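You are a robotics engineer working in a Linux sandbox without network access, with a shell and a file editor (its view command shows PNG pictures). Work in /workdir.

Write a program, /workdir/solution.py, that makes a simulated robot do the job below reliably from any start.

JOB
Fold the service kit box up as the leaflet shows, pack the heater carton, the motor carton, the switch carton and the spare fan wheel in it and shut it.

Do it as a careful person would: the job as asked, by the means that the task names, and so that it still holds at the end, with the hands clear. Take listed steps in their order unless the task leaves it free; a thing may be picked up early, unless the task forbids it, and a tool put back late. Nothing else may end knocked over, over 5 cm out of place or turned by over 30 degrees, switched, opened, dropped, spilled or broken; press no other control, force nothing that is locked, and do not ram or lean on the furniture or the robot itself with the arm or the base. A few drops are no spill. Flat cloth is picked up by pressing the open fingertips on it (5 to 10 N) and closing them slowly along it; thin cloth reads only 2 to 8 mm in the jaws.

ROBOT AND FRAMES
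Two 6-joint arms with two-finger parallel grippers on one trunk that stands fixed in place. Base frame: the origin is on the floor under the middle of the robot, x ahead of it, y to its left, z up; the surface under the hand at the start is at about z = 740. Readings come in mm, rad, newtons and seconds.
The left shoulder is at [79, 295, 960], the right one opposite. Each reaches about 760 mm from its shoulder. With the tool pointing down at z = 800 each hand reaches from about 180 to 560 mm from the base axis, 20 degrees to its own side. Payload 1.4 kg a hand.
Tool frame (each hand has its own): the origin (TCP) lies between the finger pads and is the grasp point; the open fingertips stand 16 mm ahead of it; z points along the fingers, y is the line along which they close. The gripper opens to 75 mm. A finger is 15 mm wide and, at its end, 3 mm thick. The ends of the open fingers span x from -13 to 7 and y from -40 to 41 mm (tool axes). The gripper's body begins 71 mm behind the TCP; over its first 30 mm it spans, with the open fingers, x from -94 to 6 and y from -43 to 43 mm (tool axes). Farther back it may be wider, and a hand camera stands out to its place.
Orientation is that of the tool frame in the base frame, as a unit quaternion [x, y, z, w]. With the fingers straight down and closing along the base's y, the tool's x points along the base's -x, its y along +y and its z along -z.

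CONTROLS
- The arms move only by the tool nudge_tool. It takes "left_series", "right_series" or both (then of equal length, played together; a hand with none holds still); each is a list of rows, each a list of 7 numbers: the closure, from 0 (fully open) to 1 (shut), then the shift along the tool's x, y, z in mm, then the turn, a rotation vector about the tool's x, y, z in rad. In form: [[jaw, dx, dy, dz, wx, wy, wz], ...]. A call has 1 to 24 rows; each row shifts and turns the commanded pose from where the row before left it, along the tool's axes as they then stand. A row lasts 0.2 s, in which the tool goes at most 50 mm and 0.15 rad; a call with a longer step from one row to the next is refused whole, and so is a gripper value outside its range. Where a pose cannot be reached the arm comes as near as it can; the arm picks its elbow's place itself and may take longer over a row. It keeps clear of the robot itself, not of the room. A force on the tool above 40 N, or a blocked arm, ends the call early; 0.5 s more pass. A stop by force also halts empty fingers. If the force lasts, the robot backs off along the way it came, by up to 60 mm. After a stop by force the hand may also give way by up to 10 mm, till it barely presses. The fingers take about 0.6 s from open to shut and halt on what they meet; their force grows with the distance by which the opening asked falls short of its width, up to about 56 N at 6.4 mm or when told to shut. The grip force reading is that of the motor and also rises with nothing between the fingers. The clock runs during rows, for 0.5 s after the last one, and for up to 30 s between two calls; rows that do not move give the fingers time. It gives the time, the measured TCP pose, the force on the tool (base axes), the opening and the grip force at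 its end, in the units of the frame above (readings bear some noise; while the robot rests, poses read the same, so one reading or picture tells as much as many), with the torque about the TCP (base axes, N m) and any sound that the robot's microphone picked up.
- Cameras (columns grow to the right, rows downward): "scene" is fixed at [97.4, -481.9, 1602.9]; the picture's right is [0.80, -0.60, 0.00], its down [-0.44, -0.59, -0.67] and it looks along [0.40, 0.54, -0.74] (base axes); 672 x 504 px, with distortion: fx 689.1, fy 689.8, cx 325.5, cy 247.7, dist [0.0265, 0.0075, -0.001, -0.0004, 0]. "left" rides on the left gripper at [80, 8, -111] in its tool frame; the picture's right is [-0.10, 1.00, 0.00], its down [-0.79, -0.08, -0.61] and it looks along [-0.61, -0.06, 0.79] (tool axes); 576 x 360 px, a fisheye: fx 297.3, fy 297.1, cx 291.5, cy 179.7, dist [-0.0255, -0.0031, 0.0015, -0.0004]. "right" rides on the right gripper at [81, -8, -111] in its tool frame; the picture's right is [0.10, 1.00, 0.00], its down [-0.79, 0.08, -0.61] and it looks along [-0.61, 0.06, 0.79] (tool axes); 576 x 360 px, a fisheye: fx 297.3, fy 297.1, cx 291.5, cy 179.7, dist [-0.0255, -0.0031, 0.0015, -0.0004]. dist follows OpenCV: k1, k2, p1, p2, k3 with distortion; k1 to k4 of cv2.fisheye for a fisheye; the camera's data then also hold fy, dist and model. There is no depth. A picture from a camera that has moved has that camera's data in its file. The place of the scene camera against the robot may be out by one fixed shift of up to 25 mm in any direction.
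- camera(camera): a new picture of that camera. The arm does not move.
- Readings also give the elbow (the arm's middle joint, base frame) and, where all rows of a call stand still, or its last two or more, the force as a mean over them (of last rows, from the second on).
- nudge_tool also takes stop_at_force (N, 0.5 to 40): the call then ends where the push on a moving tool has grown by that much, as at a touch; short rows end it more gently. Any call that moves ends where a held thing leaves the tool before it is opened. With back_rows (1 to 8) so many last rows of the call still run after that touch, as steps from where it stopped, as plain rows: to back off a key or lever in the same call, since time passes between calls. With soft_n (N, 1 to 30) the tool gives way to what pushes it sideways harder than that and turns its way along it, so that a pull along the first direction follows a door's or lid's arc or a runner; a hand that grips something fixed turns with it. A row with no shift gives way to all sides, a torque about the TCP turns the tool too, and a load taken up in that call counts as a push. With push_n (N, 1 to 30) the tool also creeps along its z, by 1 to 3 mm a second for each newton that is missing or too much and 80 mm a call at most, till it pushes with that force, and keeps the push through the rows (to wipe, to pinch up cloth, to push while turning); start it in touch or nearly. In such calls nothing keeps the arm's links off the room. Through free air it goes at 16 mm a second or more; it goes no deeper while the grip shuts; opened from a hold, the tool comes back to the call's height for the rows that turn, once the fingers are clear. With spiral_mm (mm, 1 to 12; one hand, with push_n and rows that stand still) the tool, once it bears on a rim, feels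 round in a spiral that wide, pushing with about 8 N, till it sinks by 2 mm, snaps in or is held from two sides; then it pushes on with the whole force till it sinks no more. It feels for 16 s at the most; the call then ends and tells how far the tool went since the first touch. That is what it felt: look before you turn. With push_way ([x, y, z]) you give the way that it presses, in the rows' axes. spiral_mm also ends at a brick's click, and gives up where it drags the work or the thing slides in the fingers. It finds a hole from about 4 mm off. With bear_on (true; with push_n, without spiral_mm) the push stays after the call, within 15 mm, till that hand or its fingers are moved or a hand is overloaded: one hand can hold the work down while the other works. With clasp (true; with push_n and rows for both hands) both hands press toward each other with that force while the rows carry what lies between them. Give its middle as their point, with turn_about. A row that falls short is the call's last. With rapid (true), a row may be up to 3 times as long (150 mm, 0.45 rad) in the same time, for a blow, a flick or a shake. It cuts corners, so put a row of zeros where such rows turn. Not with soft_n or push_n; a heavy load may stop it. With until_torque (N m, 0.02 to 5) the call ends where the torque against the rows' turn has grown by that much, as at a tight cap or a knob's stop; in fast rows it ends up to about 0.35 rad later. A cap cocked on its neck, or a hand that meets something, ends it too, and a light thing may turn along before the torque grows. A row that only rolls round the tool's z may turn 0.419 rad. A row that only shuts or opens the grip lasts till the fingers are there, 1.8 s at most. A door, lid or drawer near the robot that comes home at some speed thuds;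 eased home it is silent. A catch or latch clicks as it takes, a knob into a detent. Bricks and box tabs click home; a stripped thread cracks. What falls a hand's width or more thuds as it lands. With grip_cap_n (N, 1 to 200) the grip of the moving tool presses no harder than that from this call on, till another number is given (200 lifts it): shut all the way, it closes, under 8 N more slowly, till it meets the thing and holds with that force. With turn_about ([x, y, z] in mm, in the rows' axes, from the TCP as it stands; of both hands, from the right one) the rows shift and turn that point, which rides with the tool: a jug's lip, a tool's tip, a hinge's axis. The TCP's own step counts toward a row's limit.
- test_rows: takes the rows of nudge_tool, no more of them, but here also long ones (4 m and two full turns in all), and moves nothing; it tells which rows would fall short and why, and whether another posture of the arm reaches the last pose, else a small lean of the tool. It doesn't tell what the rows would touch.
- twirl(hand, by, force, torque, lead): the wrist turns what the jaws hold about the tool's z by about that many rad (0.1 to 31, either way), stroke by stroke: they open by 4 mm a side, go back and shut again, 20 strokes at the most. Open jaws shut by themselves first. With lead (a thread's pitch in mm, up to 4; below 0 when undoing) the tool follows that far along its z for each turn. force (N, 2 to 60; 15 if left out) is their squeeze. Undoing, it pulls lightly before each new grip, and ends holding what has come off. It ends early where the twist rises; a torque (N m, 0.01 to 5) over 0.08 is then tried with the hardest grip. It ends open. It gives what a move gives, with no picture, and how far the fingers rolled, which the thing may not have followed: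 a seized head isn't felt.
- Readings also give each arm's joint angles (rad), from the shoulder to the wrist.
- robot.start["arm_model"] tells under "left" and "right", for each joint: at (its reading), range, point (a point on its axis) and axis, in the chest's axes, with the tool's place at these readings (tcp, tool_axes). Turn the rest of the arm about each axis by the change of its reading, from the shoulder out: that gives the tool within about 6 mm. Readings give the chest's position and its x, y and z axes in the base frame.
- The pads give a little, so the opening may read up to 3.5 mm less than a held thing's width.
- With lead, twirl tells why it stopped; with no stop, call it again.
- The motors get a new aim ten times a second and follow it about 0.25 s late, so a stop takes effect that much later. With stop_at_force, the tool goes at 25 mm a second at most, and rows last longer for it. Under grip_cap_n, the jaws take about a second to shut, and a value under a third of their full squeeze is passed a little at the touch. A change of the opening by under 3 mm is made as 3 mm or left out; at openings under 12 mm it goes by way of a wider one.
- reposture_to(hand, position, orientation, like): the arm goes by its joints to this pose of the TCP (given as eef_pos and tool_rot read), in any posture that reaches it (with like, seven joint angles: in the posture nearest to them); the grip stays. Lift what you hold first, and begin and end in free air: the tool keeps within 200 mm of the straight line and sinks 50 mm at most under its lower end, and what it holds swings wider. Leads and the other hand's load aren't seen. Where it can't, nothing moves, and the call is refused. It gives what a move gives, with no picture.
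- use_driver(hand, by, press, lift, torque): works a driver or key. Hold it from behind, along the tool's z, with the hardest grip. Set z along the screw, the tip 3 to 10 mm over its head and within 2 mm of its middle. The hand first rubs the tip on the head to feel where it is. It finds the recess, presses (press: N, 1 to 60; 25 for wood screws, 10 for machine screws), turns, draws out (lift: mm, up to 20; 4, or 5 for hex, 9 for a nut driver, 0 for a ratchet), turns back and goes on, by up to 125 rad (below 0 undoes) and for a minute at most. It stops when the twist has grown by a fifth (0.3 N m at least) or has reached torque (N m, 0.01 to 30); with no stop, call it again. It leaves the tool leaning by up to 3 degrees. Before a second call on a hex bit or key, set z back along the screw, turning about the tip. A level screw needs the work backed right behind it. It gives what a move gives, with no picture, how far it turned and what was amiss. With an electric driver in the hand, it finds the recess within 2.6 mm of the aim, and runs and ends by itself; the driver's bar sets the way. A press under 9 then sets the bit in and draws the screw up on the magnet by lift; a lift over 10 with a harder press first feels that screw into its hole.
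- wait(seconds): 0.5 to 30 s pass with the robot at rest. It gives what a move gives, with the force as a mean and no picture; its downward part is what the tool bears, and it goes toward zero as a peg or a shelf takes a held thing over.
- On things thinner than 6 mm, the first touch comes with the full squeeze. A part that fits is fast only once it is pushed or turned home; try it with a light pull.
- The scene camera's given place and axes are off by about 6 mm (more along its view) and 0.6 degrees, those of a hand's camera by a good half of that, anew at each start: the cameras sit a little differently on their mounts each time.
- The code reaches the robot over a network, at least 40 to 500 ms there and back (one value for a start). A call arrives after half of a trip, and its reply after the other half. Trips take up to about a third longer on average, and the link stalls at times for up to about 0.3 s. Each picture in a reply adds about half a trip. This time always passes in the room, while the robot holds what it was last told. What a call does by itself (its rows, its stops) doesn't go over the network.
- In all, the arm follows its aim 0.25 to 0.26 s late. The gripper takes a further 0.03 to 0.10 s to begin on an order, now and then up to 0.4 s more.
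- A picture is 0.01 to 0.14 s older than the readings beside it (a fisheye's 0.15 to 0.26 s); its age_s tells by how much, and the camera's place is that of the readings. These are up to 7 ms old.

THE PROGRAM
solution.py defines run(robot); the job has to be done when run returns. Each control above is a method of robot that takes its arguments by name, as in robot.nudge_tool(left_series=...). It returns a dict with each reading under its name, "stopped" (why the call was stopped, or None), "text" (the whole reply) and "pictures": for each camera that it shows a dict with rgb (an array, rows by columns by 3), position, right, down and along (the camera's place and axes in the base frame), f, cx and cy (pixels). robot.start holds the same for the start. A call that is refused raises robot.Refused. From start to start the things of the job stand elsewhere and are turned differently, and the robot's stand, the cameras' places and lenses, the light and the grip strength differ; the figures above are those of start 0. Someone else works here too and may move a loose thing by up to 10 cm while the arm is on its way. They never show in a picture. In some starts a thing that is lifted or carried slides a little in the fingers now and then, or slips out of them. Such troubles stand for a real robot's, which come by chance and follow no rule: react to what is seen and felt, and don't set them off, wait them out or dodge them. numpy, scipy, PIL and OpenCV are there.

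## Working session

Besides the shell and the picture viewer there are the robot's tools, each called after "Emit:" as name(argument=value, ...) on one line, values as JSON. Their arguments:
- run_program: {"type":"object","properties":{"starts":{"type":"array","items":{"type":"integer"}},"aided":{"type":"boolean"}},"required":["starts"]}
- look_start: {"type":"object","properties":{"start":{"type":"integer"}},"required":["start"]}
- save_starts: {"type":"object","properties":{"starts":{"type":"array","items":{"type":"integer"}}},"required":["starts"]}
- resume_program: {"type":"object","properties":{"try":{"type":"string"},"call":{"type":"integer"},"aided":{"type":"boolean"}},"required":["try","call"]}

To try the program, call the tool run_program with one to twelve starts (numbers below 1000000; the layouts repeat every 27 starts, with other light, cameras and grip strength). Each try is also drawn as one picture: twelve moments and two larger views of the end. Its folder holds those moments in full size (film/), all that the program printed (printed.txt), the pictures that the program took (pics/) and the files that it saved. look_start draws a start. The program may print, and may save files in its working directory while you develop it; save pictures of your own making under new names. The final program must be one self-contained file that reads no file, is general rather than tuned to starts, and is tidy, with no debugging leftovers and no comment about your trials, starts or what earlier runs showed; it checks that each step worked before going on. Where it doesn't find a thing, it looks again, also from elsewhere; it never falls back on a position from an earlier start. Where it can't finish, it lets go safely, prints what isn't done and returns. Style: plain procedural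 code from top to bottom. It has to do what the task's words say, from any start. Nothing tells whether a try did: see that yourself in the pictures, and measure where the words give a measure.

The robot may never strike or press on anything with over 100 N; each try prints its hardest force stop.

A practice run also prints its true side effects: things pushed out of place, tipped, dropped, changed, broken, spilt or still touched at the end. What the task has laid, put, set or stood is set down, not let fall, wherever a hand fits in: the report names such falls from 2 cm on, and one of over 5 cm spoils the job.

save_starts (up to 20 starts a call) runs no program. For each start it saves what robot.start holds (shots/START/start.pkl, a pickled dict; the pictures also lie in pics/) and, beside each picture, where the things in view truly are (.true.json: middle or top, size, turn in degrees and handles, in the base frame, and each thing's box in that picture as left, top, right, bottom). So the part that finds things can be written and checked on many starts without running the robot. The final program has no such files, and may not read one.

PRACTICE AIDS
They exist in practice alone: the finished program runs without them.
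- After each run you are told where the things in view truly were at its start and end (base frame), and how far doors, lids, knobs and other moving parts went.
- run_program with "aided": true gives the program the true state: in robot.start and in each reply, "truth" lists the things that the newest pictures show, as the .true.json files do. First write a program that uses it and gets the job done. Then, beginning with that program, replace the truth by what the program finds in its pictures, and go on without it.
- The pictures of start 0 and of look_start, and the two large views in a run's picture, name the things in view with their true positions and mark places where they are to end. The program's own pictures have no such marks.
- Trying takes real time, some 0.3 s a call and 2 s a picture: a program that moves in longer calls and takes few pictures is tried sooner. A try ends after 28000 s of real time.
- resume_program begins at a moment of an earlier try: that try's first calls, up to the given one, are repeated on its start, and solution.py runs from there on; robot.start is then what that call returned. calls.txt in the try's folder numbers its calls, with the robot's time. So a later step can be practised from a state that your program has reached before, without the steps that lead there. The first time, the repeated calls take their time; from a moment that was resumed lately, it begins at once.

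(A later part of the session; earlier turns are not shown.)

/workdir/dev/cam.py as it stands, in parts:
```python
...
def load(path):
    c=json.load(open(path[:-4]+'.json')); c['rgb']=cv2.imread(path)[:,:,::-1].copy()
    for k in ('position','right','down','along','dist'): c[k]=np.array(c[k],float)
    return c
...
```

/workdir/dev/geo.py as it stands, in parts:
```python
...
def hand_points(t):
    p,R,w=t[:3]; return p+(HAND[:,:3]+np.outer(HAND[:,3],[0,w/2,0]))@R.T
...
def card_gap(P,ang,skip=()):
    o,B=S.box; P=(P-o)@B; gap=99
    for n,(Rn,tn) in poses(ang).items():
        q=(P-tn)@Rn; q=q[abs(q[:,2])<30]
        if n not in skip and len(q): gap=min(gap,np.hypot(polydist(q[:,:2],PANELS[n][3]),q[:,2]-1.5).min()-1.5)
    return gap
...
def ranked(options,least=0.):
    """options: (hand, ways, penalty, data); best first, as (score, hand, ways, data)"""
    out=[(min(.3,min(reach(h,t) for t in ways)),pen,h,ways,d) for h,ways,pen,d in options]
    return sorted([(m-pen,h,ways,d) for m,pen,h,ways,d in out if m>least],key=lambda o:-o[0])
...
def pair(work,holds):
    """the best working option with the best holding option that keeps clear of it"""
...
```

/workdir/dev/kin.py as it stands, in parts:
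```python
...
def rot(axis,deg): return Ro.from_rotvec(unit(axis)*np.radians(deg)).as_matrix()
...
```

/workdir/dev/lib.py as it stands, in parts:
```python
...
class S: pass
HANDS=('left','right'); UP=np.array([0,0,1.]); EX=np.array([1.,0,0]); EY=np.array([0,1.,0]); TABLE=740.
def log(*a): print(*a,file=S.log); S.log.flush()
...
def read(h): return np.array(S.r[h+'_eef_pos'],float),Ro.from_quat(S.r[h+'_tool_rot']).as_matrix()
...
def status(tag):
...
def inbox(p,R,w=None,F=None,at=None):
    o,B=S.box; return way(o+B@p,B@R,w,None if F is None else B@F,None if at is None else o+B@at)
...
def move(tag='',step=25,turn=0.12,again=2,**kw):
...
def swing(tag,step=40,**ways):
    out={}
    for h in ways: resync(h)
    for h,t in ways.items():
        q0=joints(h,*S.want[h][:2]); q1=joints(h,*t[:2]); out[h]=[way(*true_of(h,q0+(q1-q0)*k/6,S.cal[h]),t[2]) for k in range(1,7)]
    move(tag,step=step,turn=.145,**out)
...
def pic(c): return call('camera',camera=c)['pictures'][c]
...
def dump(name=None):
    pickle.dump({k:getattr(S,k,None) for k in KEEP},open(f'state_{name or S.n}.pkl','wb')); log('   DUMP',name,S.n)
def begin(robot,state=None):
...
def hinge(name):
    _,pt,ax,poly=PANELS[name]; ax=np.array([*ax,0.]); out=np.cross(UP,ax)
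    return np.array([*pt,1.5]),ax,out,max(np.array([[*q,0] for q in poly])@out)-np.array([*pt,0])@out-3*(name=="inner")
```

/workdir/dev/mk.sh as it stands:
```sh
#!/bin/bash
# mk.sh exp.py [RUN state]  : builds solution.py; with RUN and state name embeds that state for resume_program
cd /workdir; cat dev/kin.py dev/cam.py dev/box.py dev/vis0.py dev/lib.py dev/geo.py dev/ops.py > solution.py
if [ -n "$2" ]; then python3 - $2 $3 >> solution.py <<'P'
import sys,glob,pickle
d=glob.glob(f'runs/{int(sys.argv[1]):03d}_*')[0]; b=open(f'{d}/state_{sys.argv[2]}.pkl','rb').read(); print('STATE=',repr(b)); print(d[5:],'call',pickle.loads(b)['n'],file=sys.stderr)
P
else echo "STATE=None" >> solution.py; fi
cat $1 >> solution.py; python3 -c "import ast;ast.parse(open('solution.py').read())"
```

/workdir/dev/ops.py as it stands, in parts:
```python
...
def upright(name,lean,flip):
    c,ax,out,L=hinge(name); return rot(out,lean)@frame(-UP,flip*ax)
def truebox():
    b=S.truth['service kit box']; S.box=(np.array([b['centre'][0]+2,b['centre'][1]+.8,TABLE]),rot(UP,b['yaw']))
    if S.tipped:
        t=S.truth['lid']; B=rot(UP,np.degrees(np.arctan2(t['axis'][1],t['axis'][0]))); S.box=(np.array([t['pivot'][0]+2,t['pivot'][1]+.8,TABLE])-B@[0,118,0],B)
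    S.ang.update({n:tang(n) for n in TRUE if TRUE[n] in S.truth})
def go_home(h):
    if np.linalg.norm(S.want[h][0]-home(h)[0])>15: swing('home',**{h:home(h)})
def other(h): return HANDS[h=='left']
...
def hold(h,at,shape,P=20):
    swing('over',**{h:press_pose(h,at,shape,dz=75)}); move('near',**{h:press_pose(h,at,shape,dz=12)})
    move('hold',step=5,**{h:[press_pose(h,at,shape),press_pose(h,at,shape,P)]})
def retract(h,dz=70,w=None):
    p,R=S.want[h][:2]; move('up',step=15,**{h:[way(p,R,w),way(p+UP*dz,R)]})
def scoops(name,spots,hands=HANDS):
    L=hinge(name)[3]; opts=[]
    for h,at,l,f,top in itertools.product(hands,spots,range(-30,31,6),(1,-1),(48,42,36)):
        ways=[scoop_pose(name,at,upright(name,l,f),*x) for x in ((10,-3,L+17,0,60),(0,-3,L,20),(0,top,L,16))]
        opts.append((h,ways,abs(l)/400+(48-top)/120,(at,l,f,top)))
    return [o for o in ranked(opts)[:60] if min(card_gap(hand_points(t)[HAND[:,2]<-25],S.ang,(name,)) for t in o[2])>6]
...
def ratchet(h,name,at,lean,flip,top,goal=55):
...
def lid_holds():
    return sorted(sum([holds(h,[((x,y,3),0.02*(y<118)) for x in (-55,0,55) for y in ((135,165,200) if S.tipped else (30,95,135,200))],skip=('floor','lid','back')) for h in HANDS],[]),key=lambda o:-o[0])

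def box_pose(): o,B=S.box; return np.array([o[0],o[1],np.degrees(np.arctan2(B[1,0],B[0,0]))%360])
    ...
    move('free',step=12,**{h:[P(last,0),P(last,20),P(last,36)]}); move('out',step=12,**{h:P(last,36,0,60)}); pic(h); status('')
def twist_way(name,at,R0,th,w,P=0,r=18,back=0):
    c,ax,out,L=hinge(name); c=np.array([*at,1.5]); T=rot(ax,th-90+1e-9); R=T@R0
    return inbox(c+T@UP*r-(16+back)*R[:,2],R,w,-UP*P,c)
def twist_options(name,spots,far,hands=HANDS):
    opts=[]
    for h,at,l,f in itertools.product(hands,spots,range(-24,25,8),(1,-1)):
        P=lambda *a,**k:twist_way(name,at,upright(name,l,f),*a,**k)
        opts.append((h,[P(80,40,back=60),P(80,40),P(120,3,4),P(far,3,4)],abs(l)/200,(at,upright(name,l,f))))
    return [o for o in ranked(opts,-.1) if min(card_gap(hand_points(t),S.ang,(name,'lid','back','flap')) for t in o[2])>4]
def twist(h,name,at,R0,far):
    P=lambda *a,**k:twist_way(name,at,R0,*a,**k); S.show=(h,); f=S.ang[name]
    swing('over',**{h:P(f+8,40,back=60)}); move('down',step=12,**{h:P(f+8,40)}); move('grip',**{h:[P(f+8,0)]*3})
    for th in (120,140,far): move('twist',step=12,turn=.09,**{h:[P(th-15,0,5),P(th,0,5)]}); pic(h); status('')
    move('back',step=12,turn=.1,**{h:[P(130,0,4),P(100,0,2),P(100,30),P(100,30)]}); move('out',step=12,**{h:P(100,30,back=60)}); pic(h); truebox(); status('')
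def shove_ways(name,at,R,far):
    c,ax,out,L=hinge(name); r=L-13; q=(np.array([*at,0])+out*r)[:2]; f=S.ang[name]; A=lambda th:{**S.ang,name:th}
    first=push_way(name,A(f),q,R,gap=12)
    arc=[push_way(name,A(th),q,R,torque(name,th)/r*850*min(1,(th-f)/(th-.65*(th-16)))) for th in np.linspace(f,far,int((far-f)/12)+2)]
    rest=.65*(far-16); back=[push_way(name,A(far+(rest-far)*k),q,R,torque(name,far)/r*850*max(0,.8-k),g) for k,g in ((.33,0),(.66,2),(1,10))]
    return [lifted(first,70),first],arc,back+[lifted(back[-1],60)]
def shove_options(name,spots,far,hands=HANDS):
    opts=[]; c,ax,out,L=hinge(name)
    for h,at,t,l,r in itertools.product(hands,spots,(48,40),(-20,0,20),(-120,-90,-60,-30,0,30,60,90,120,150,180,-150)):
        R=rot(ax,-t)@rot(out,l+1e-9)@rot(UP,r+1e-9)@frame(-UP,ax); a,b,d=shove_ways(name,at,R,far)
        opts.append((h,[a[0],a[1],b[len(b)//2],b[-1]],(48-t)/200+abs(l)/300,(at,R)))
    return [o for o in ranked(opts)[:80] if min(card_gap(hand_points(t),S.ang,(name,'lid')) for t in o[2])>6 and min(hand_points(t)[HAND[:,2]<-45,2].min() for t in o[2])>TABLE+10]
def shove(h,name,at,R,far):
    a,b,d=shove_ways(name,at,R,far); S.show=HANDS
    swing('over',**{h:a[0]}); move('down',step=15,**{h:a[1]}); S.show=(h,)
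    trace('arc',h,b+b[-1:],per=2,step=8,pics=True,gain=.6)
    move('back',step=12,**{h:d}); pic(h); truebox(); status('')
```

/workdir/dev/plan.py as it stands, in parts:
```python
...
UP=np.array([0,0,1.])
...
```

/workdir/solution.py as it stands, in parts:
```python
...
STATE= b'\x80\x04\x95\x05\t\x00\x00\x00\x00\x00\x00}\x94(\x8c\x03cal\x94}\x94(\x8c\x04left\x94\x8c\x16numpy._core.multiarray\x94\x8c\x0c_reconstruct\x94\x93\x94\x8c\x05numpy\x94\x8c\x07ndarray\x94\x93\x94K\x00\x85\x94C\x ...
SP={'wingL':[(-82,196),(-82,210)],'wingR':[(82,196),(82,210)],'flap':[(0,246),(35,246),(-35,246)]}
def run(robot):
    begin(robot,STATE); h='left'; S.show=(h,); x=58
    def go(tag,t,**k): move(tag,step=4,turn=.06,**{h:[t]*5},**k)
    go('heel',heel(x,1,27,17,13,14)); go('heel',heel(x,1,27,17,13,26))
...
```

```bash
cd /workdir; cat dev/e1.py dev/cam.py dev/vis0.py dev/off.py dev/lg.sh; ls runs | tail -5
```

```text
SP={'wingL':[(-82,196),(-82,210)],'wingR':[(82,196),(82,210)],'flap':[(0,246),(35,246),(-35,246)]}
def run(robot):
    begin(robot,STATE); h='left'; S.show=(h,); x=58
    def go(tag,t,**k): move(tag,step=4,turn=.06,**{h:[t]*5},**k)
    go('heel',heel(x,1,27,17,13,14)); go('heel',heel(x,1,27,17,13,26))
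    for k in range(4):
        go('pump',heel(x,1,27,17,8,27)); c='click' in S.r['text']
        go('pump',heel(x,1,27,17,13,27))
        if c or 'click' in S.r['text']: break
    go('off',heel(x,1,27,23,30,0)); retract(h,80); go_home(h); retract('right',90); go_home('right'); pic('scene'); truebox(); dump('click')
    p0=box_pose(); A=np.array([425,55,200.]); Bp=np.array([400,50,175.])
    tip_tray('right',[(p0,0),((p0+A)/2,30),(A,60),(A,92),(A,70),(Bp,49)]); S.tipped=True; go_home('right'); pic('scene'); truebox(); status(''); log(box_pose()); dump('tipped')
import numpy as np, cv2, json, pickle
def load(path):
    c=json.load(open(path[:-4]+'.json')); c['rgb']=cv2.imread(path)[:,:,::-1].copy()
    for k in ('position','right','down','along','dist'): c[k]=np.array(c[k],float)
    return c
def cam_R(c):
    R=np.array([c['right'],c['down'],c['along']],float).T
    u,_,v=np.linalg.svd(R); return u@v
def lens(c,q):
    d=c['dist']
    if c['model']=='fisheye':
        r=np.hypot(q[...,0],q[...,1])+1e-9; t=np.arctan2(r,q[...,2]); t2=t*t
        s=t*(1+t2*(d[0]+t2*(d[1]+t2*(d[2]+t2*d[3]))))/r
        x,y=q[...,0]*s,q[...,1]*s
    else:
        z=np.maximum(q[...,2],1e-3); a,b=q[...,0]/z,q[...,1]/z; r2=a*a+b*b
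        k=1+r2*(d[0]+r2*(d[1]+r2*d[4]))
        x=a*k+2*d[2]*a*b+d[3]*(r2+2*a*a); y=b*k+d[2]*(r2+2*b*b)+2*d[3]*a*b
    return np.stack([c['cx']+c['f']*x,c['cy']+c['fy']*y],-1)
def project(c,P): return lens(c,(np.asarray(P,float)-c['position'])@cam_R(c))
def rays_cam(c,uv):
    uv=np.asarray(uv,float).reshape(-1,1,2); K=np.array([[c['f'],0,c['cx']],[0,c['fy'],c['cy']],[0,0,1]])
    if c['model']=='fisheye':
        x=(uv[:,0,0]-c['cx'])/c['f']; y=(uv[:,0,1]-c['cy'])/c['fy']; td=np.hypot(x,y)+1e-9; t=td.copy(); d=c['dist']
        for _ in range(8):
            t2=t*t; t=td/(1+t2*(d[0]+t2*(d[1]+t2*(d[2]+t2*d[3]))))
        return np.stack([x/td*np.sin(t),y/td*np.sin(t),np.cos(t)],-1)
    n=cv2.undistortPoints(uv,K,c['dist'])[:,0]; q=np.c_[n,np.ones(len(n))]; return q/np.linalg.norm(q,axis=1)[:,None]
def on_plane(c,uv,z):
    d=rays_cam(c,uv)@cam_R(c).T; return c['position']+d*((z-c['position'][2])/d[:,2])[:,None]
def rectify(c,o,yaw,xr,yr,s=3,z=743):
    X,Y=np.meshgrid(np.arange(xr[0],xr[1],1/s),np.arange(yr[1],yr[0],-1/s))
    a=np.radians(yaw); P=np.stack([o[0]+np.cos(a)*X-np.sin(a)*Y,o[1]+np.sin(a)*X+np.cos(a)*Y,X*0+z],-1)
    uv=project(c,P).astype(np.float32)
    return cv2.remap(c['rgb'],uv[...,0],uv[...,1],cv2.INTER_CUBIC)
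def save(p,im): cv2.imwrite(p,np.ascontiguousarray(im[:,:,::-1]))
from scipy.ndimage import map_coordinates, gaussian_filter
MOUNT={'left':(np.array([[-0.0974,0.9952,0.0003],[-0.787,-0.0769,-0.6121],[-0.6092,-0.0598,0.7907]]).T,np.array([80.3,7.9,-110.6])),
 'right':(np.array([[0.0975,0.9952,0.0004],[-0.7867,0.0773,-0.6125],[-0.6096,0.0595,0.7905]]).T,np.array([80.5,-7.8,-111.6]))}
def finger_model():
    Z=np.array([15.,14,12,10,8,6,4,2,0,-3,-6,-10,-14,-18,-22,-26,-30,-35,-40,-45])
    T=np.array([2.4,2.6,3.0,3.3,3.7,4.0,4.4,4.7,5.1,5.6,6.2,6.9,8.4,10.1,11.8,13.4,15.1,17.2,19.3,21.3])
    T=(37.5+T)*(1+2.8/(148+(Z-16)*.79))-37.5
    ZF=np.array([10.,6,2,-2,-6,-10,-15,-20,-25,-30,-35,-40]); XF=np.array([-13.6,-16.9,-20.2,-22.7,-25.2,-27.7,-30.7,-34.0,-37.0,-40.1,-44.6,-48.1])+2.5
    P=[];Tn=[];N=[]
    for sg in (1,-1):
        for i,z in enumerate(Z): P.append([5,sg*(37.5+T[i]),z]); Tn.append([0,sg*np.gradient(T,Z)[i],1]); N.append([0,sg,0])
        for i,z in enumerate(ZF): P.append([XF[i],sg*37.5,z]); Tn.append([np.gradient(XF,ZF)[i],0,1]); N.append([-1,0,0])
        for k in (1.4,1.7,2.): P.append([5,sg*(37.5+k),16]); Tn.append([0,1,0]); N.append([0,0,1])
    return np.array(P),np.array(Tn),np.array(N)
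def calibrate(h,c):
    R0,p0=MOUNT[h]; R0=Ro.from_matrix(R0).as_matrix()
    P,Tn,N=finger_model(); im=c['rgb'].astype(np.float32); g=gaussian_filter(np.log(im.max(2)+10),0.6); lin=gaussian_filter(im.max(2),.5)
    f=lambda x,X:lens(c,(X-p0-x[3:])@(Ro.from_rotvec(x[:3]).as_matrix()@R0))
    def normals(x):
        u=f(x,P); t=f(x,P+Tn*.1)-u; n=np.c_[t[:,1],-t[:,0]]; n/=np.linalg.norm(n,axis=1)[:,None]; n*=np.sign(((f(x,P+N*.1)-u)*n).sum(1))[:,None]; return u,n
    best=-1e9; n=normals(np.zeros(6))[1]
    for a in np.arange(-12,12.1,1.5):
      for b in np.arange(-12,12.1,1.5):
        for d in (-6,0,6):
            y=np.r_[0,0,0,R0@[a,b,d]]; u=lens(c,(P-p0-y[3:])@R0); S=lambda q:map_coordinates(g,q.T[::-1],order=1)
            sc=np.clip(S(u+2.5*n)-S(u-2*n),-.5,.5).sum()
            if sc>best: best,x=sc,y
    for rg in (6,3,2):
        u,n=normals(x); s=np.arange(-rg,rg+.01,.1); smp=lambda d:map_coordinates(lin,[(u[:,1,None]+n[:,1,None]*(s+d)),(u[:,0,None]+n[:,0,None]*(s+d))],order=1)
        sc=smp(.75)-smp(-.75); k=sc.argmax(1); good=(sc.max(1)>12)&(k>0)&(k<len(s)-1); tg=u+n*s[k][:,None]
        for it in range(4):
            r=((f(x,P)-tg)*n).sum(1); J=np.array([(((f(x+e,P)-tg)*n).sum(1)-r)/e.sum() for e in np.diag([1e-4]*3+[1e-2]*3)]).T
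            w=good/(1+(r/(rg/4))**2)/.4**2; L=np.diag([1/.005**2]*3+[1/3.**2]*3)
            x=x-np.linalg.solve(J.T@(J*w[:,None])+L,J.T@(w*r)+L@x)
    return Ro.from_rotvec(x[:3]).as_matrix()@R0,p0+x[3:],(good&(abs(r)<1)).mean()
def outline(step=4,skip=()):
    P=[];N=[]
    polys=[np.array(v[3],np.float32) for v in PANELS.values()]
    for name,poly in list(zip(PANELS,polys))+[('slot',np.array(s,np.float32)) for s in SLOTS]:
        if name in skip: continue
        for a,b in zip(poly,np.roll(poly,-1,0)):
            L=np.linalg.norm(b-a)
            if L<8: continue
            n=np.array([b[1]-a[1],a[0]-b[0]])/L
            for t in (np.arange(int(L/step))+0.5)/int(L/step):
                p=a+(b-a)*t
                if name!='slot' and any(cv2.pointPolygonTest(q,tuple(map(float,p+n*d)),False)>=0 for q in polys for d in (1,4)): continue
                P.append([*p,3]);N.append([*n,0])
    return np.array(P,float),np.array(N,float)
def flatfit(c,Rc,pc,PN,ranges=(25,12,6,3,3)):
    P0,N=PN
    im=c['rgb'].astype(np.float32); g=gaussian_filter(im[...,0],0.6); ok=gaussian_filter(im[...,0]-im[...,2]*1.15,1)
    for rg in ranges:
        P=P0.copy(); P[((pc-P)*N).sum(1)>0,2]=1.5
        f=lambda R,p,X:lens(c,(X-p)@R)
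        u=f(Rc,pc,P); t=f(Rc,pc,P+np.cross(N,[0,0,1]))-u; n=np.c_[t[:,1],-t[:,0]]; n/=np.linalg.norm(n,axis=1)[:,None]; n*=np.sign(((f(Rc,pc,P+N)-u)*n).sum(1))[:,None]
        s=np.arange(-rg,rg+.01,.25); smp=lambda I,d:map_coordinates(I,[(u[:,1,None]+n[:,1,None]*(s+d)),(u[:,0,None]+n[:,0,None]*(s+d))],order=1,cval=0)
        sc=(smp(g,-.75)-smp(g,.75))*(smp(ok,-2.5)>20)*(smp(g,2.5)>0)
        k=sc.argmax(1); d=s[k]; good=(sc.max(1)>20)&(k>0)&(k<len(s)-1)&(smp(im[...,1]-im[...,0],4)[np.arange(len(k)),k]>10)
        tg=u+n*d[:,None]
        for it in range(5):
            r=((f(Rc,pc,P)-tg)*n).sum(1); J=[]
            for j in range(6):
                e=np.zeros(6); e[j]=1e-3 if j<3 else 1e-1
                J.append((((f(Ro.from_rotvec(e[:3]).as_matrix()@Rc,pc+e[3:],P)-tg)*n).sum(1)-r)/e[j])
            J=np.array(J).T; w=good/(1+(r/(rg/4))**2)
            x=-np.linalg.solve(J.T@(J*w[:,None])+np.diag([100]*3+[.01]*3),J.T@(w*r)); Rc=Ro.from_rotvec(x[:3]).as_matrix()@Rc; pc=pc+x[3:]
    return Rc,pc,good,r
KP=np.array([80,80,80,10,10,10.])
import pickle,glob,sys
for f in ('kin','cam','box','vis0','lib','geo','ops'): exec(open(f'/workdir/dev/{f}.py').read())
S.cal={h:np.zeros(9) for h in HANDS}; S.ang={}; S.tipped=False
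def setbox(x,y,yaw): S.box=(np.array([x,y,TABLE]),rot(UP,yaw))
def things(k):
    t=json.load(open(f'/workdir/shots/{k}/pics/000_scene.true.json')); return {x['name']:x for x in t.get('things',t)}
def why(h,t):
    q,res,J=ik(h,*t[:2]); m=np.minimum(q-LO,HI-q); d={**{f'j{i+1}':v for i,v in enumerate(m)},'far':res/100,'body':(min(J[2][0],J[3][0])-165)/200,'table':(hand_points(t)[HAND[:,2]<-45,2].min()-TABLE)/100}
    k=min(d,key=d.get); return f'{k}={d[k]:.2f}'
#!/bin/bash
cat /workdir/runs/$(ls /workdir/runs | tail -1)/log.txt | grep -v -e ' near ' -e ' home ' | awk '{ if ($2 ~ /^[lr]:/) {sub(/.*\|/,"        |"); if (length($0)>12) print} else print }'
046_start5
047_start5
048_start5
049_start5
050_start5
```

View /workdir/v/leaf.png

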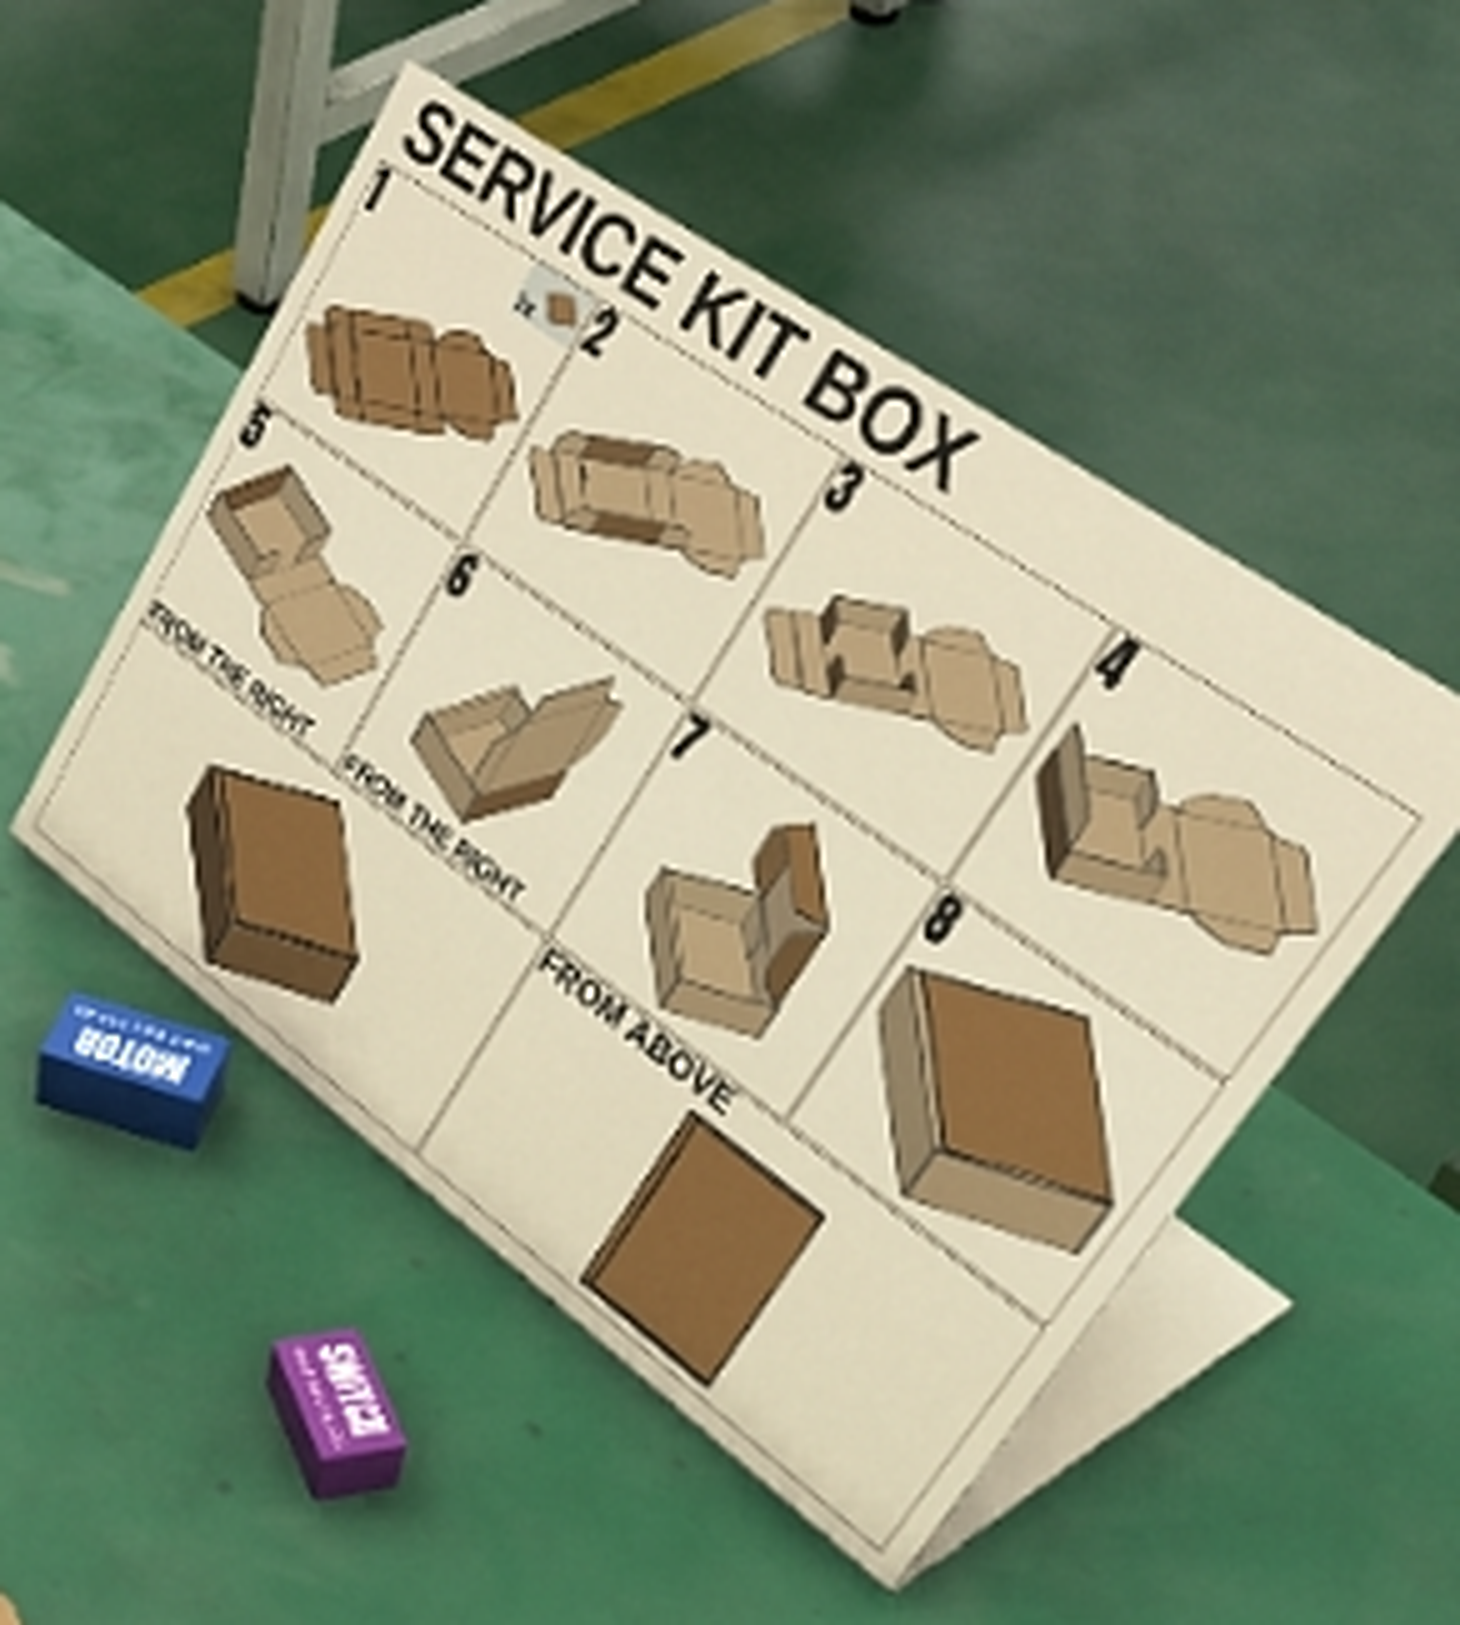

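```bash
cd /workdir
tail -32 runs/050_start5/log.txt | cut -c1-170; cat > /tmp/a.py <<'E'
exec(open('/workdir/dev/off.py').read())
for k,v in pickle.load(open('/workdir/runs/050_start5/state_tipped.pkl','rb')).items(): setattr(S,k,v)
S.log=sys.stdout
print(box_pose(),S.ang)
SP={'wingL':[(-82,196),(-82,210)],'wingR':[(82,196),(82,210)],'flap':[(0,246),(35,246),(-35,246)]}
for n in SP:
    print(n,[(round(o[0],2),o[1],o[3]) for o in scoops(n,SP[n])[:3]])
S.ang.update(wingL=65,wingR=65,flap=65)
for n in SP:
    print(n,'twist',[(round(o[0],2),o[1],o[3][0]) for o in twist_options(n,SP[n],155)[:3]])
    print(n,'shove',[(round(o[0],2),o[1],o[3][0]) for o in shove_options(n,SP[n],160)[:3]])
E
python3 /tmp/a.py
```

```text
#296 heel l:[53,-67,21] e[-5,-2,4] F[2,-3,17] o12 g4 | 407 30 741 y-169 t0 iwl=118 wt=56
#297 heel l:[55,-68,17] e[-3,-3,0] F[1,-2,27] o12 g4 |  iwl=106 fwl=90 wt=70 rs=88 ls=88
#298 pump l:[55,-69,17] e[-3,-4,0] F[0,0,27] o9 g31 |  iwl=107 wt=73
#299 pump l:[55,-68,16] e[-3,-3,-1] F[1,-1,27] o13 g0 |  iwl=97 fwl=90 wt=83 rs=89 ls=89
      >> heard: click, click
#300 off l:[56,-67,23] e[-2,-2,0] F[0,0,1] o31 g0 |  fwl=90
#301 up l:[58,-68,97] e[0,-3,-6] F[-4,3,-1] o31 g0 |  
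#302 home l:[52,-315,173] e[2,1,-1] F[-2,0,1] o75 g0 |  
#303 up l:[52,-315,172] e[2,1,-2] F[-2,0,1] o75 g0 | 406 30 742 y-169 t0 rbe=78
#304 home l:[52,-315,172] e[2,2,-2] F[-2,1,0] o75 g0 |  
   DUMP click 305
tip 0.18 -55
#306 over r:[-29,-66,80] e[2,0,0] F[6,6,0] o36 g0 |  
#307 down r:[-53,-67,25] e[2,-1,-1] F[4,2,0] o36 g0 |  
#308 grip r:[-54,-67,25] e[2,-2,0] F[3,1,0] o9 g60 | 406 32 742 y-169 t0 iwl=98
#309 tip r:[-52,-46,78] e[11,3,-11] F[-2,-4,9] o9 g61 | 407 23 775 y-166 t23 iwl=96 fwl=90 wt=85 bwl=19 rbe=78 l=4
#310  r:[-52,-46,78] e[11,3,-11] F[-2,-4,9] o9 g61 |  
#311 tip r:[-86,-2,135] e[-6,4,6] F[9,2,14] o11 g60 | 447 8 813 y-163 t50 iwl=97 wt=83 lbe=81 bwl=28 rbe=81 l=22
#312  r:[-86,-2,135] e[-6,4,6] F[9,2,14] o11 g60 | 445 13 805 y-162 t54 iwl=103 wt=77 lbe=85 bwl=46 rbe=85 l=9
#313 tip r:[-95,73,134] e[-3,6,-1] F[3,2,9] o9 g60 | 456 -22 811 y-161 t90 iwl=105 wt=76 lbe=90 bwl=90 l=5 llw=1
#314  r:[-95,73,134] e[-3,6,-1] F[3,2,9] o9 g60 |  
#315 tip r:[-87,22,132] e[-4,6,-4] F[3,3,8] o9 g60 | 448 3 806 y-161 t68 lbe=88 bwl=68 rbe=88
#316  r:[-87,22,132] e[-4,6,-4] F[3,3,8] o9 g60 |  
#317 tip r:[-51,-3,113] e[-2,3,-5] F[-3,1,7] o9 g61 | 403 18 792 y175 t48 lbe=86 bwl=48 rbe=86
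#318  r:[-51,-3,113] e[-2,3,-5] F[-3,1,7] o9 g61 |  
#319 free r:[-51,-5,115] e[-2,1,-3] F[-1,1,0] o36 g0 | 403 29 781 y175 t35 wt=74 fwl=90 lbe=84 bwl=35 rbe=84
#320 out r:[-15,24,152] e[-1,-3,-3] F[-2,-1,-1] o36 g0 |  
#321  r:[-15,24,152] e[-1,-3,-3] F[-2,-1,-1] o36 g0 |  
#322 home r:[174,330,171] e[-1,-3,-3] F[-1,0,-1] o74 g0 |  
#323  r:[72,377,171] e[0,-3,-3] F[-1,0,-1] o74 g0 |  
[405.57724854  42.32498378 174.85723544]
   DUMP tipped 323
[405.57724854  42.32498378 174.85723544] {'sideR': 88.7, 'sideL': 80.5, 'fearR': 89.6, 'fearL': 81.5, 'bearR': 83.8, 'bearL': 78.1, 'front': 89.7, 'top': 74.0, 'inner': 104.9, 'back': -0.0, 'wingR': 0.2, 'flap': 0.2, 'wingL': 1.4, 'lid': 5.2}
wingL [(np.float64(0.29), 'right', ((-82, 196), 0, 1, 48)), (np.float64(0.29), 'right', ((-82, 210), 0, 1, 48)), (np.float64(0.27), 'right', ((-82, 210), -6, 1, 48))]
wingR [(0.22, 'right', ((82, 196), -12, -1, 42)), (0.22, 'right', ((82, 210), -12, -1, 42)), (0.2, 'right', ((82, 196), -18, -1, 42))]
flap [(np.float64(0.28), 'right', ((0, 246), 6, 1, 48)), (np.float64(0.28), 'right', ((35, 246), 6, 1, 48)), (np.float64(0.26), 'right', ((35, 246), 0, 1, 48))]
wingL twist [(np.float64(0.04), 'right', (-82, 196)), (np.float64(0.02), 'right', (-82, 196)), (np.float64(-0.03), 'right', (-82, 210))]
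wingL shove []
wingR twist []
wingR shove [(np.float64(0.09), 'right', (82, 196)), (np.float64(0.08), 'right', (82, 210)), (np.float64(0.08), 'right', (82, 196))]
flap twist [(np.float64(-0.12), 'right', (0, 246))]
flap shove [(0.3, 'right', (0, 246)), (0.3, 'right', (0, 246)), (0.3, 'right', (35, 246))]
```

```bash
cd /workdir; cat > dev/e1.py <<'E'
SP={'wingL':[(-82,196),(-82,210)],'wingR':[(82,196),(82,210)],'flap':[(0,246),(35,246),(-35,246)]}
def run(robot):
    begin(robot,STATE); S.ang['back']=35
    for n in ('wingL','wingR','flap'):
        o=scoops(n,SP[n])[0]; log(n,o[1],o[3]); go_home(other(o[1])); ratchet(o[1],n,*o[3]); log(box_pose(),S.ang[n]); dump(n+'_up')
        if n=='wingL':
            o=twist_options(n,SP[n],155)[0]; log('twist',o[0]); twist(o[1],n,*o[3],155)
        else:
            far=155 if n!='flap' else 168
            w,k=pair(shove_options(n,SP[n],far),lid_holds()); hold(k[1],*k[3]); shove(w[1],n,*w[3],far); retract(k[1])
        dump(n)
    go_home('left'); go_home('right'); pic('scene'); truebox(); status(''); dump('wings')
E
dev/mk.sh dev/e1.py 50 tipped
```

```text
050_start5 call 323
```

Emit:
resume_program(try="050_start5", call=323, aided=true)

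```text
start 5: the program crashed; ended at 843 s after 67 calls; force stops 1, the hardest at 53 N; side effects: svc box lid is still touched; picture: runs/051_start5/film.png
truly, at the start (base frame, mm): service kit box middle [423.0, 6.0, 741.0], turned 172.0 degrees; heater carton middle [442.0, 275.0, 753.0], turned 2.0 degrees; service kit box inside top [422.0, 4.0, 743.0], turned 172.0 degrees; motor carton middle [692.0, 149.0, 753.0], turned -20.0 degrees; switch carton middle [465.0, -357.0, 751.0], turned -180.0 degrees; spare fan wheel middle [513.0, -282.0, 748.0], turned -163.0 degrees; service kit box right side middle [312.0, 20.0, 741.0], turned to 0.0 degrees (shut 90.0, open 0.0); service kit box right front ear middle [325.0, 114.0, 741.0], turned to -0.0 degrees (shut 90.0, open 0.0); service kit box right lid wing middle [299.0, -165.0, 741.0], turned to 0.0 degrees (shut 90.0, open 0.0); service kit box right back ear middle [300.0, -72.0, 741.0], turned to 0.0 degrees (shut 90.0, open 0.0); service kit box lid middle [399.0, -175.0, 741.0], turned to -0.0 degrees (shut 90.0, open 0.0); service kit box back wall middle [410.0, -87.0, 741.0], turned to -0.0 degrees (shut 90.0, open 0.0); service kit box front wall middle [435.0, 99.0, 741.0], turned to -0.0 degrees (shut 90.0, open 0.0); service kit box wall top middle [439.0, 126.0, 741.0], turned to -0.0 degrees (shut 90.0, open 0.0); service kit box lid flap middle [388.0, -258.0, 741.0], turned to 0.0 degrees (shut 90.0, open 0.0); service kit box inner wall middle [442.0, 153.0, 741.0], turned to -0.0 degrees (shut 90.0, open 0.0)
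truly, at the end (base frame, mm): service kit box middle [377.0, 39.0, 779.0], turned -179.0 degrees; heater carton middle [446.0, 262.0, 753.0], turned 4.0 degrees; service kit box inside top [377.0, 37.0, 780.0], turned -179.0 degrees; motor carton middle [692.0, 149.0, 753.0], turned -20.0 degrees; switch carton middle [465.0, -357.0, 751.0], turned -180.0 degrees; spare fan wheel middle [513.0, -282.0, 748.0], turned -163.0 degrees; service kit box left lid wing middle [464.0, -135.0, 760.0], turned to 82.1 degrees (shut 90.0, open 0.0); service kit box lid middle [379.0, -133.0, 741.0], turned to 2.3 degrees (shut 90.0, open 0.0); service kit box lid flap middle [380.0, -217.0, 742.0], turned to 0.5 degrees (shut 90.0, open 0.0); service kit box right lid wing middle [290.0, -137.0, 758.0], turned to 65.8 degrees (shut 90.0, open 0.0); service kit box left back ear middle [438.0, -32.0, 765.0], turned to 82.2 degrees (shut 90.0, open 0.0); service kit box back wall middle [378.0, -44.0, 742.0], turned to 29.0 degrees (shut 90.0, open 0.0); service kit box right back ear middle [318.0, -34.0, 765.0], turned to 82.2 degrees (shut 90.0, open 0.0); service kit box right side middle [290.0, 26.0, 800.0], turned to 88.6 degrees (shut 90.0, open 0.0); service kit box left side middle [464.0, 28.0, 800.0], turned to 88.6 degrees (shut 90.0, open 0.0); service kit box right front ear middle [319.0, 82.0, 835.0], turned to 89.6 degrees (shut 90.0, open 0.0)
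truly, parts that move: service kit box right side turns from 90 (shut) to 0 (open) degrees: 0 at the start, 0 to 89 on the way, 88.6 at the end; service kit box right front ear turns from 90 (shut) to 0 (open) degrees: -0 at the start, -0 to 90 on the way, 89.6 at the end; service kit box right lid wing turns from 90 (shut) to 0 (open) degrees: 0 at the start, 0 to 123.5 on the way, 65.8 at the end; service kit box right back ear turns from 90 (shut) to 0 (open) degrees: 0 at the start, 0 to 87.7 on the way, 82.2 at the end; service kit box lid turns from 90 (shut) to 0 (open) degrees: -0 at the start, -0 to 21.9 on the way, 2.3 at the end; service kit box back wall turns from 90 (shut) to 0 (open) degrees: -0 at the start, -0.1 to 89.9 on the way, 29 at the end; service kit box front wall turns from 90 (shut) to 0 (open) degrees: -0 at the start, -0 to 90.6 on the way, 89.7 at the end; service kit box wall top turns from 90 (shut) to 0 (open) degrees: -0 at the start, -0 to 84.7 on the way, 73.9 at the end
Traceback (most recent call last):
  File "solution.py", line 621, in run
    w,k=pair(shove_options(n,SP[n],far),lid_holds()); hold(k[1],*k[3]); shove(w[1],n,*w[3],far); retract(k[1])
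                                                                        ~~~~~^^^^^^^^^^^^^^^^^^
  File "solution.py", line 608, in shove
    swing('over',**{h:a[0]}); move('down',step=15,**{h:a[1]}); S.show=(h,)
    ~~~~~^^^^^^^^^^^^^^^^^^^
  File "solution.py", line 240, in swing
    move(tag,step=step,turn=.145,**out)
    ~~~~^^^^^^^^^^^^^^^^^^^^^^^^^^^^^^^
  File "solution.py", line 227, in move
    if not again or not r['stopped']: dump(); raise RuntimeError('stopped')
                                              ^^^^^^^^^^^^^^^^^^^^^^^^^^^^^
RuntimeError: stopped
```

```bash
cd /workdir; dev/lg.sh | grep -v -e ' over ' -e ' up ' -e ' down ' -e ' hold ' -e '| err' | cut -c1-150
```

```text
wingL right ((-82, 196), 0, 1, 48)
  stroke 1 48
#327 close r:[-100,193,0] e[2,-3,-2] F[1,0,20] o39 g12 | 402 28 786 y175 t38 llw=2
#328 tilt r:[-94,194,15] e[1,-2,-3] F[3,-1,16] o35 g6 |  llw=53
#330 ease r:[-104,194,18] e[-1,-2,1] F[4,2,0] o57 g0 | 400 29 780 y176 t34 llw=24 bwl=34
  stroke 24 48
#333 close r:[-96,194,0] e[3,-2,-2] F[0,0,19] o44 g10 | 400 27 784 y176 t36 
#334 tilt r:[-92,194,13] e[4,-2,-6] F[4,-1,15] o33 g9 | 399 28 784 y175 t36 llw=79
#336 ease r:[-103,194,18] e[0,-2,1] F[8,5,2] o57 g0 | 396 30 778 y176 t32 llw=40 lbe=83 bwl=32 rbe=83
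  stroke 40 48
#339 close r:[-85,194,0] e[11,-2,-3] F[5,0,20] o22 g4 |  llw=64
#340 tilt r:[-81,194,2] e[8,-2,-9] F[1,-3,19] o5 g20 | 396 27 783 y176 t35 llw=130
#342 ease r:[-99,194,17] e[0,-2,0] F[6,3,0] o49 g0 | 396 30 778 y176 t32 llw=70 bwl=32
[398.40993623  40.42420287 175.42607874] 69.9
   DUMP wingL_up 344
twist 0.041847592770873236
#347 grip r:[-86,195,18] e[0,-1,-1] F[1,1,1] o3 g19 | 397 29 778 y176 t31 llw=78
#348 twist r:[-73,194,10] e[-1,-2,-7] F[-6,-2,0] o3 g18 | 397 31 781 y174 t33 llw=120
#350 twist r:[-67,194,6] e[1,-1,-6] F[-1,1,5] o3 g18 | 392 31 781 y175 t33 llw=139
#352 twist r:[-66,195,3] e[0,-1,-5] F[1,0,7] o3 g18 | 392 30 781 y175 t33 llw=154
#354 back r:[-78,195,16] e[1,-1,-4] F[1,0,0] o30 g0 | 391 33 776 y175 t30 llw=82 bwl=30
#355 out r:[-69,195,71] e[0,-1,-7] F[-2,1,0] o30 g0 |  
   DUMP wingL 356
wingR right ((82, 210), -6, -1, 42)
  stroke 0 42
#359 close r:[101,211,3] e[-1,0,0] F[2,0,1] o48 g0 | 389 33 779 y176 t32 rlw=1 STOP stopped in row 6 (right hand): the force on the tool passed its li
#360 close+ r:[103,210,1] e[1,0,-2] F[-1,-1,20] o37 g0 | 390 33 780 y176 t32 
#361 tilt r:[96,208,16] e[-1,-2,-1] F[-2,1,16] o33 g0 | 391 33 780 y176 t32 rlw=6
#363 ease r:[104,209,15] e[1,0,-2] F[-4,-3,-2] o57 g0 | 389 37 776 y178 t30 rlw=9
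  stroke 9 42
#366 close r:[107,209,1] e[5,-1,-2] F[3,-2,20] o39 g20 | 383 36 781 y178 t33 rlw=10
#367 tilt r:[105,210,28] e[8,0,10] F[-2,0,0] o31 g0 | 384 38 774 y178 t28 rlw=24 rbe=82 bwl=29 lbe=82 STOP stopped in row 18 (right hand): the held th
#368 tilt+ r:[99,206,16] e[2,-4,-1] F[-5,-2,16] o33 g0 | 384 36 780 y178 t31 
#370 ease r:[98,209,8] e[-4,-1,-9] F[0,2,0] o57 g0 | 382 39 775 y179 t29 
  stroke 23 42
#373 close r:[103,209,0] e[3,-1,-3] F[2,0,28] o40 g11 | 383 36 779 y178 t31 
#374 tilt r:[98,206,16] e[1,-4,-1] F[1,2,18] o33 g10 |  rlw=70
#376 ease r:[97,208,8] e[-5,-1,-9] F[-1,-1,0] o57 g0 | 381 39 775 y180 t29 rlw=34
  stroke 34 42
#379 close r:[101,208,0] e[3,-1,-3] F[2,-1,27] o36 g10 | 381 37 779 y179 t31 rlw=37
#380 tilt r:[85,206,6] e[-9,-4,-10] F[-3,-1,16] o3 g20 | 378 38 779 y180 t31 rlw=124
#382 ease r:[94,208,9] e[-4,-2,-9] F[-3,-1,-1] o48 g0 | 377 41 775 y-179 t29 rlw=66
[378.64047186  49.77640708 181.14576284] 65.8
   DUMP wingR_up 384
   pair -0.03 0.03 left [[0.8, 0.0, -0.6], [-0.6, 0.0, -0.8]] 0.27 (array([-55, 200,   3]), (10, 20, 55), 20) 35.0
#385 resync r:[99,210,81] e[0,1,-2] F[0,1,0] o48 g0 |  
#389 resync l:[73,-282,174] e[0,0,0] F[-1,0,0] o75 g0 r:[-51,200,2] e[4,0,-2] F[0,1,18] o1 g0 |  
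      >> left hand out of reach, approached as far as the arm can: row 16 (row 16: the arm would meet the other arm; short by 15.0 mm and 0.017 rad)
   DUMP None 390
```

```bash
cd /workdir
python3 - <<'E'
s=open('dev/ops.py').read()
a=s.index('def twist_way'); b=s.index('def shove_ways')
s=s[:a]+'''def twist_way(name,at,R0,th,tilt,w,P=0,N=0,r=27,back=0):
    c,ax,out,L=hinge(name); c=np.array([*at,1.5]); T=rot(ax,th-90+1e-9); R=rot(ax,min(tilt,th-90)+1e-9)@R0; p=c+T@UP*r
    return inbox(p-(16+back)*R[:,2],R,w,-UP*P-T@out*N,c+T@UP*r*N/(N+P+1e-9))
def twist_options(name,spots,hands=HANDS):
    opts=[]
    for h,at,l,f,t in itertools.product(hands,spots,range(-24,25,8),(1,-1),(60,52,44,36)):
        P=lambda th,*a,**k:twist_way(name,at,upright(name,l,f),th,t,*a,**k)
        opts.append((h,[P(80,40,back=60),P(80,40),P(90+t,3,4),P(166,3,3,12)],abs(l)/200+(60-t)/200,(at,upright(name,l,f),t)))
    return [o for o in ranked(opts)[:60] if min(card_gap(hand_points(t),S.ang,(name,'lid','back','flap')) for t in o[2])>4]
def twist(h,name,at,R0,t,far=166):
    P=lambda th,*a,**k:twist_way(name,at,R0,th,t,*a,**k); S.show=(h,); f=S.ang[name]
    swing('over',**{h:P(f+8,40,back=60)}); move('down',step=12,**{h:P(f+8,40)}); move('grip',grip_cap_n=18,**{h:[P(f+8,0)]*4})
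    for w in ([P(100,0,2),P(110,0,3)],[P(90+t,0,3,3)],[P((90+t+far)/2,0,3,9)],[P(far,0,3,15)]*2): move('twist',step=8,turn=.08,**{h:w}); pic(h); status('')
    move('back',step=10,turn=.1,**{h:[P(90+t,0,3,3),P(120,0,3),P(105,0,1),P(105,30),P(105,30)]}); move('out',step=12,**{h:P(105,30,back=60)}); pic(h); truebox(); status('')
'''+s[b:]
open('dev/ops.py','w').write(s)
E
cat > dev/e1.py <<'E'
SP={'wingL':[(-82,196),(-82,210)],'wingR':[(82,196),(82,210)],'flap':[(0,246),(35,246),(-35,246)]}
def run(robot):
    begin(robot,STATE)
    for n in ('wingR','wingL','flap'):
        if S.ang[n]<50:
            o=scoops(n,SP[n])[0]; log(n,o[1],o[3]); go_home(other(o[1])); ratchet(o[1],n,*o[3]); log(box_pose(),S.ang[n]); dump(n+'_up')
        o=twist_options(n,SP[n])[0]; log('twist',n,o[0],o[1],o[3][2]); go_home(other(o[1])); twist(o[1],n,*o[3])
        dump(n)
    go_home('left'); go_home('right'); pic('scene'); truebox(); status(''); dump('wings')
E
dev/mk.sh dev/e1.py 51 wingR_up
```

```text
051_start5 call 384
```

Emit:
resume_program(try="051_start5", call=384, aided=true)

```text
start 5: the program crashed; ended at 848 s after 15 calls; force stops 1, the hardest at 53 N; side effects: svc box lid is still touched; svc box right dust is still touched; picture: runs/052_start5/film.png
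truly, at the start (base frame, mm): service kit box middle [423.0, 6.0, 741.0], turned 172.0 degrees; heater carton middle [442.0, 275.0, 753.0], turned 2.0 degrees; service kit box inside top [422.0, 4.0, 743.0], turned 172.0 degrees; motor carton middle [692.0, 149.0, 753.0], turned -20.0 degrees; switch carton middle [465.0, -357.0, 751.0], turned -180.0 degrees; spare fan wheel middle [513.0, -282.0, 748.0], turned -163.0 degrees; service kit box right side middle [312.0, 20.0, 741.0], turned to 0.0 degrees (shut 90.0, open 0.0); service kit box right front ear middle [325.0, 114.0, 741.0], turned to -0.0 degrees (shut 90.0, open 0.0); service kit box right lid wing middle [299.0, -165.0, 741.0], turned to 0.0 degrees (shut 90.0, open 0.0); service kit box right back ear middle [300.0, -72.0, 741.0], turned to 0.0 degrees (shut 90.0, open 0.0); service kit box lid middle [399.0, -175.0, 741.0], turned to -0.0 degrees (shut 90.0, open 0.0); service kit box back wall middle [410.0, -87.0, 741.0], turned to -0.0 degrees (shut 90.0, open 0.0); service kit box front wall middle [435.0, 99.0, 741.0], turned to -0.0 degrees (shut 90.0, open 0.0); service kit box wall top middle [439.0, 126.0, 741.0], turned to -0.0 degrees (shut 90.0, open 0.0); service kit box lid flap middle [388.0, -258.0, 741.0], turned to 0.0 degrees (shut 90.0, open 0.0); service kit box inner wall middle [442.0, 153.0, 741.0], turned to -0.0 degrees (shut 90.0, open 0.0)
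truly, at the end (base frame, mm): service kit box middle [378.0, 45.0, 744.0], turned -172.0 degrees; heater carton middle [446.0, 262.0, 753.0], turned 4.0 degrees; service kit box inside top [378.0, 43.0, 746.0], turned -172.0 degrees; motor carton middle [692.0, 149.0, 753.0], turned -20.0 degrees; switch carton middle [465.0, -357.0, 751.0], turned -180.0 degrees; spare fan wheel middle [513.0, -282.0, 748.0], turned -163.0 degrees; service kit box right lid wing middle [315.0, -130.0, 810.0], turned to 75.3 degrees (shut 90.0, open 0.0); service kit box lid flap middle [412.0, -197.0, 832.0], turned to 0.5 degrees (shut 90.0, open 0.0); service kit box lid middle [402.0, -123.0, 793.0], turned to 2.9 degrees (shut 90.0, open 0.0); service kit box right back ear middle [329.0, -33.0, 767.0], turned to 81.8 degrees (shut 90.0, open 0.0); service kit box back wall middle [391.0, -46.0, 752.0], turned to 27.7 degrees (shut 90.0, open 0.0); service kit box left lid wing middle [485.0, -106.0, 810.0], turned to 82.1 degrees (shut 90.0, open 0.0); service kit box left back ear middle [447.0, -17.0, 767.0], turned to 81.8 degrees (shut 90.0, open 0.0); service kit box right side middle [292.0, 32.0, 769.0], turned to 88.6 degrees (shut 90.0, open 0.0); service kit box wall top middle [369.0, 108.0, 797.0], turned to 73.9 degrees (shut 90.0, open 0.0); service kit box left side middle [464.0, 56.0, 769.0], turned to 88.6 degrees (shut 90.0, open 0.0)
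truly, parts that move: service kit box right side turns from 90 (shut) to 0 (open) degrees: 0 at the start, 0 to 88.7 on the way, 88.6 at the end; service kit box right front ear turns from 90 (shut) to 0 (open) degrees: -0 at the start, -0 to 89.6 on the way, 89.6 at the end; service kit box right lid wing turns from 90 (shut) to 0 (open) degrees: 0 at the start, 0 to 131.9 on the way, 75.3 at the end; service kit box right back ear turns from 90 (shut) to 0 (open) degrees: 0 at the start, 0 to 83.8 on the way, 81.8 at the end; service kit box lid turns from 90 (shut) to 0 (open) degrees: -0 at the start, -0 to 5.2 on the way, 2.9 at the end; service kit box back wall turns from 90 (shut) to 0 (open) degrees: -0 at the start, -0 to 35.3 on the way, 27.7 at the end; service kit box front wall turns from 90 (shut) to 0 (open) degrees: -0 at the start, -0 to 89.7 on the way, 89.7 at the end; service kit box wall top turns from 90 (shut) to 0 (open) degrees: -0 at the start, -0 to 74 on the way, 73.9 at the end
Traceback (most recent call last):
  File "solution.py", line 618, in run
    o=twist_options(n,SP[n])[0]; log('twist',n,o[0],o[1],o[3][2]); go_home(other(o[1])); twist(o[1],n,*o[3])
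      ~~~~~~~~~~~~~~~~~~~~~~^^^
IndexError: list index out of range
```

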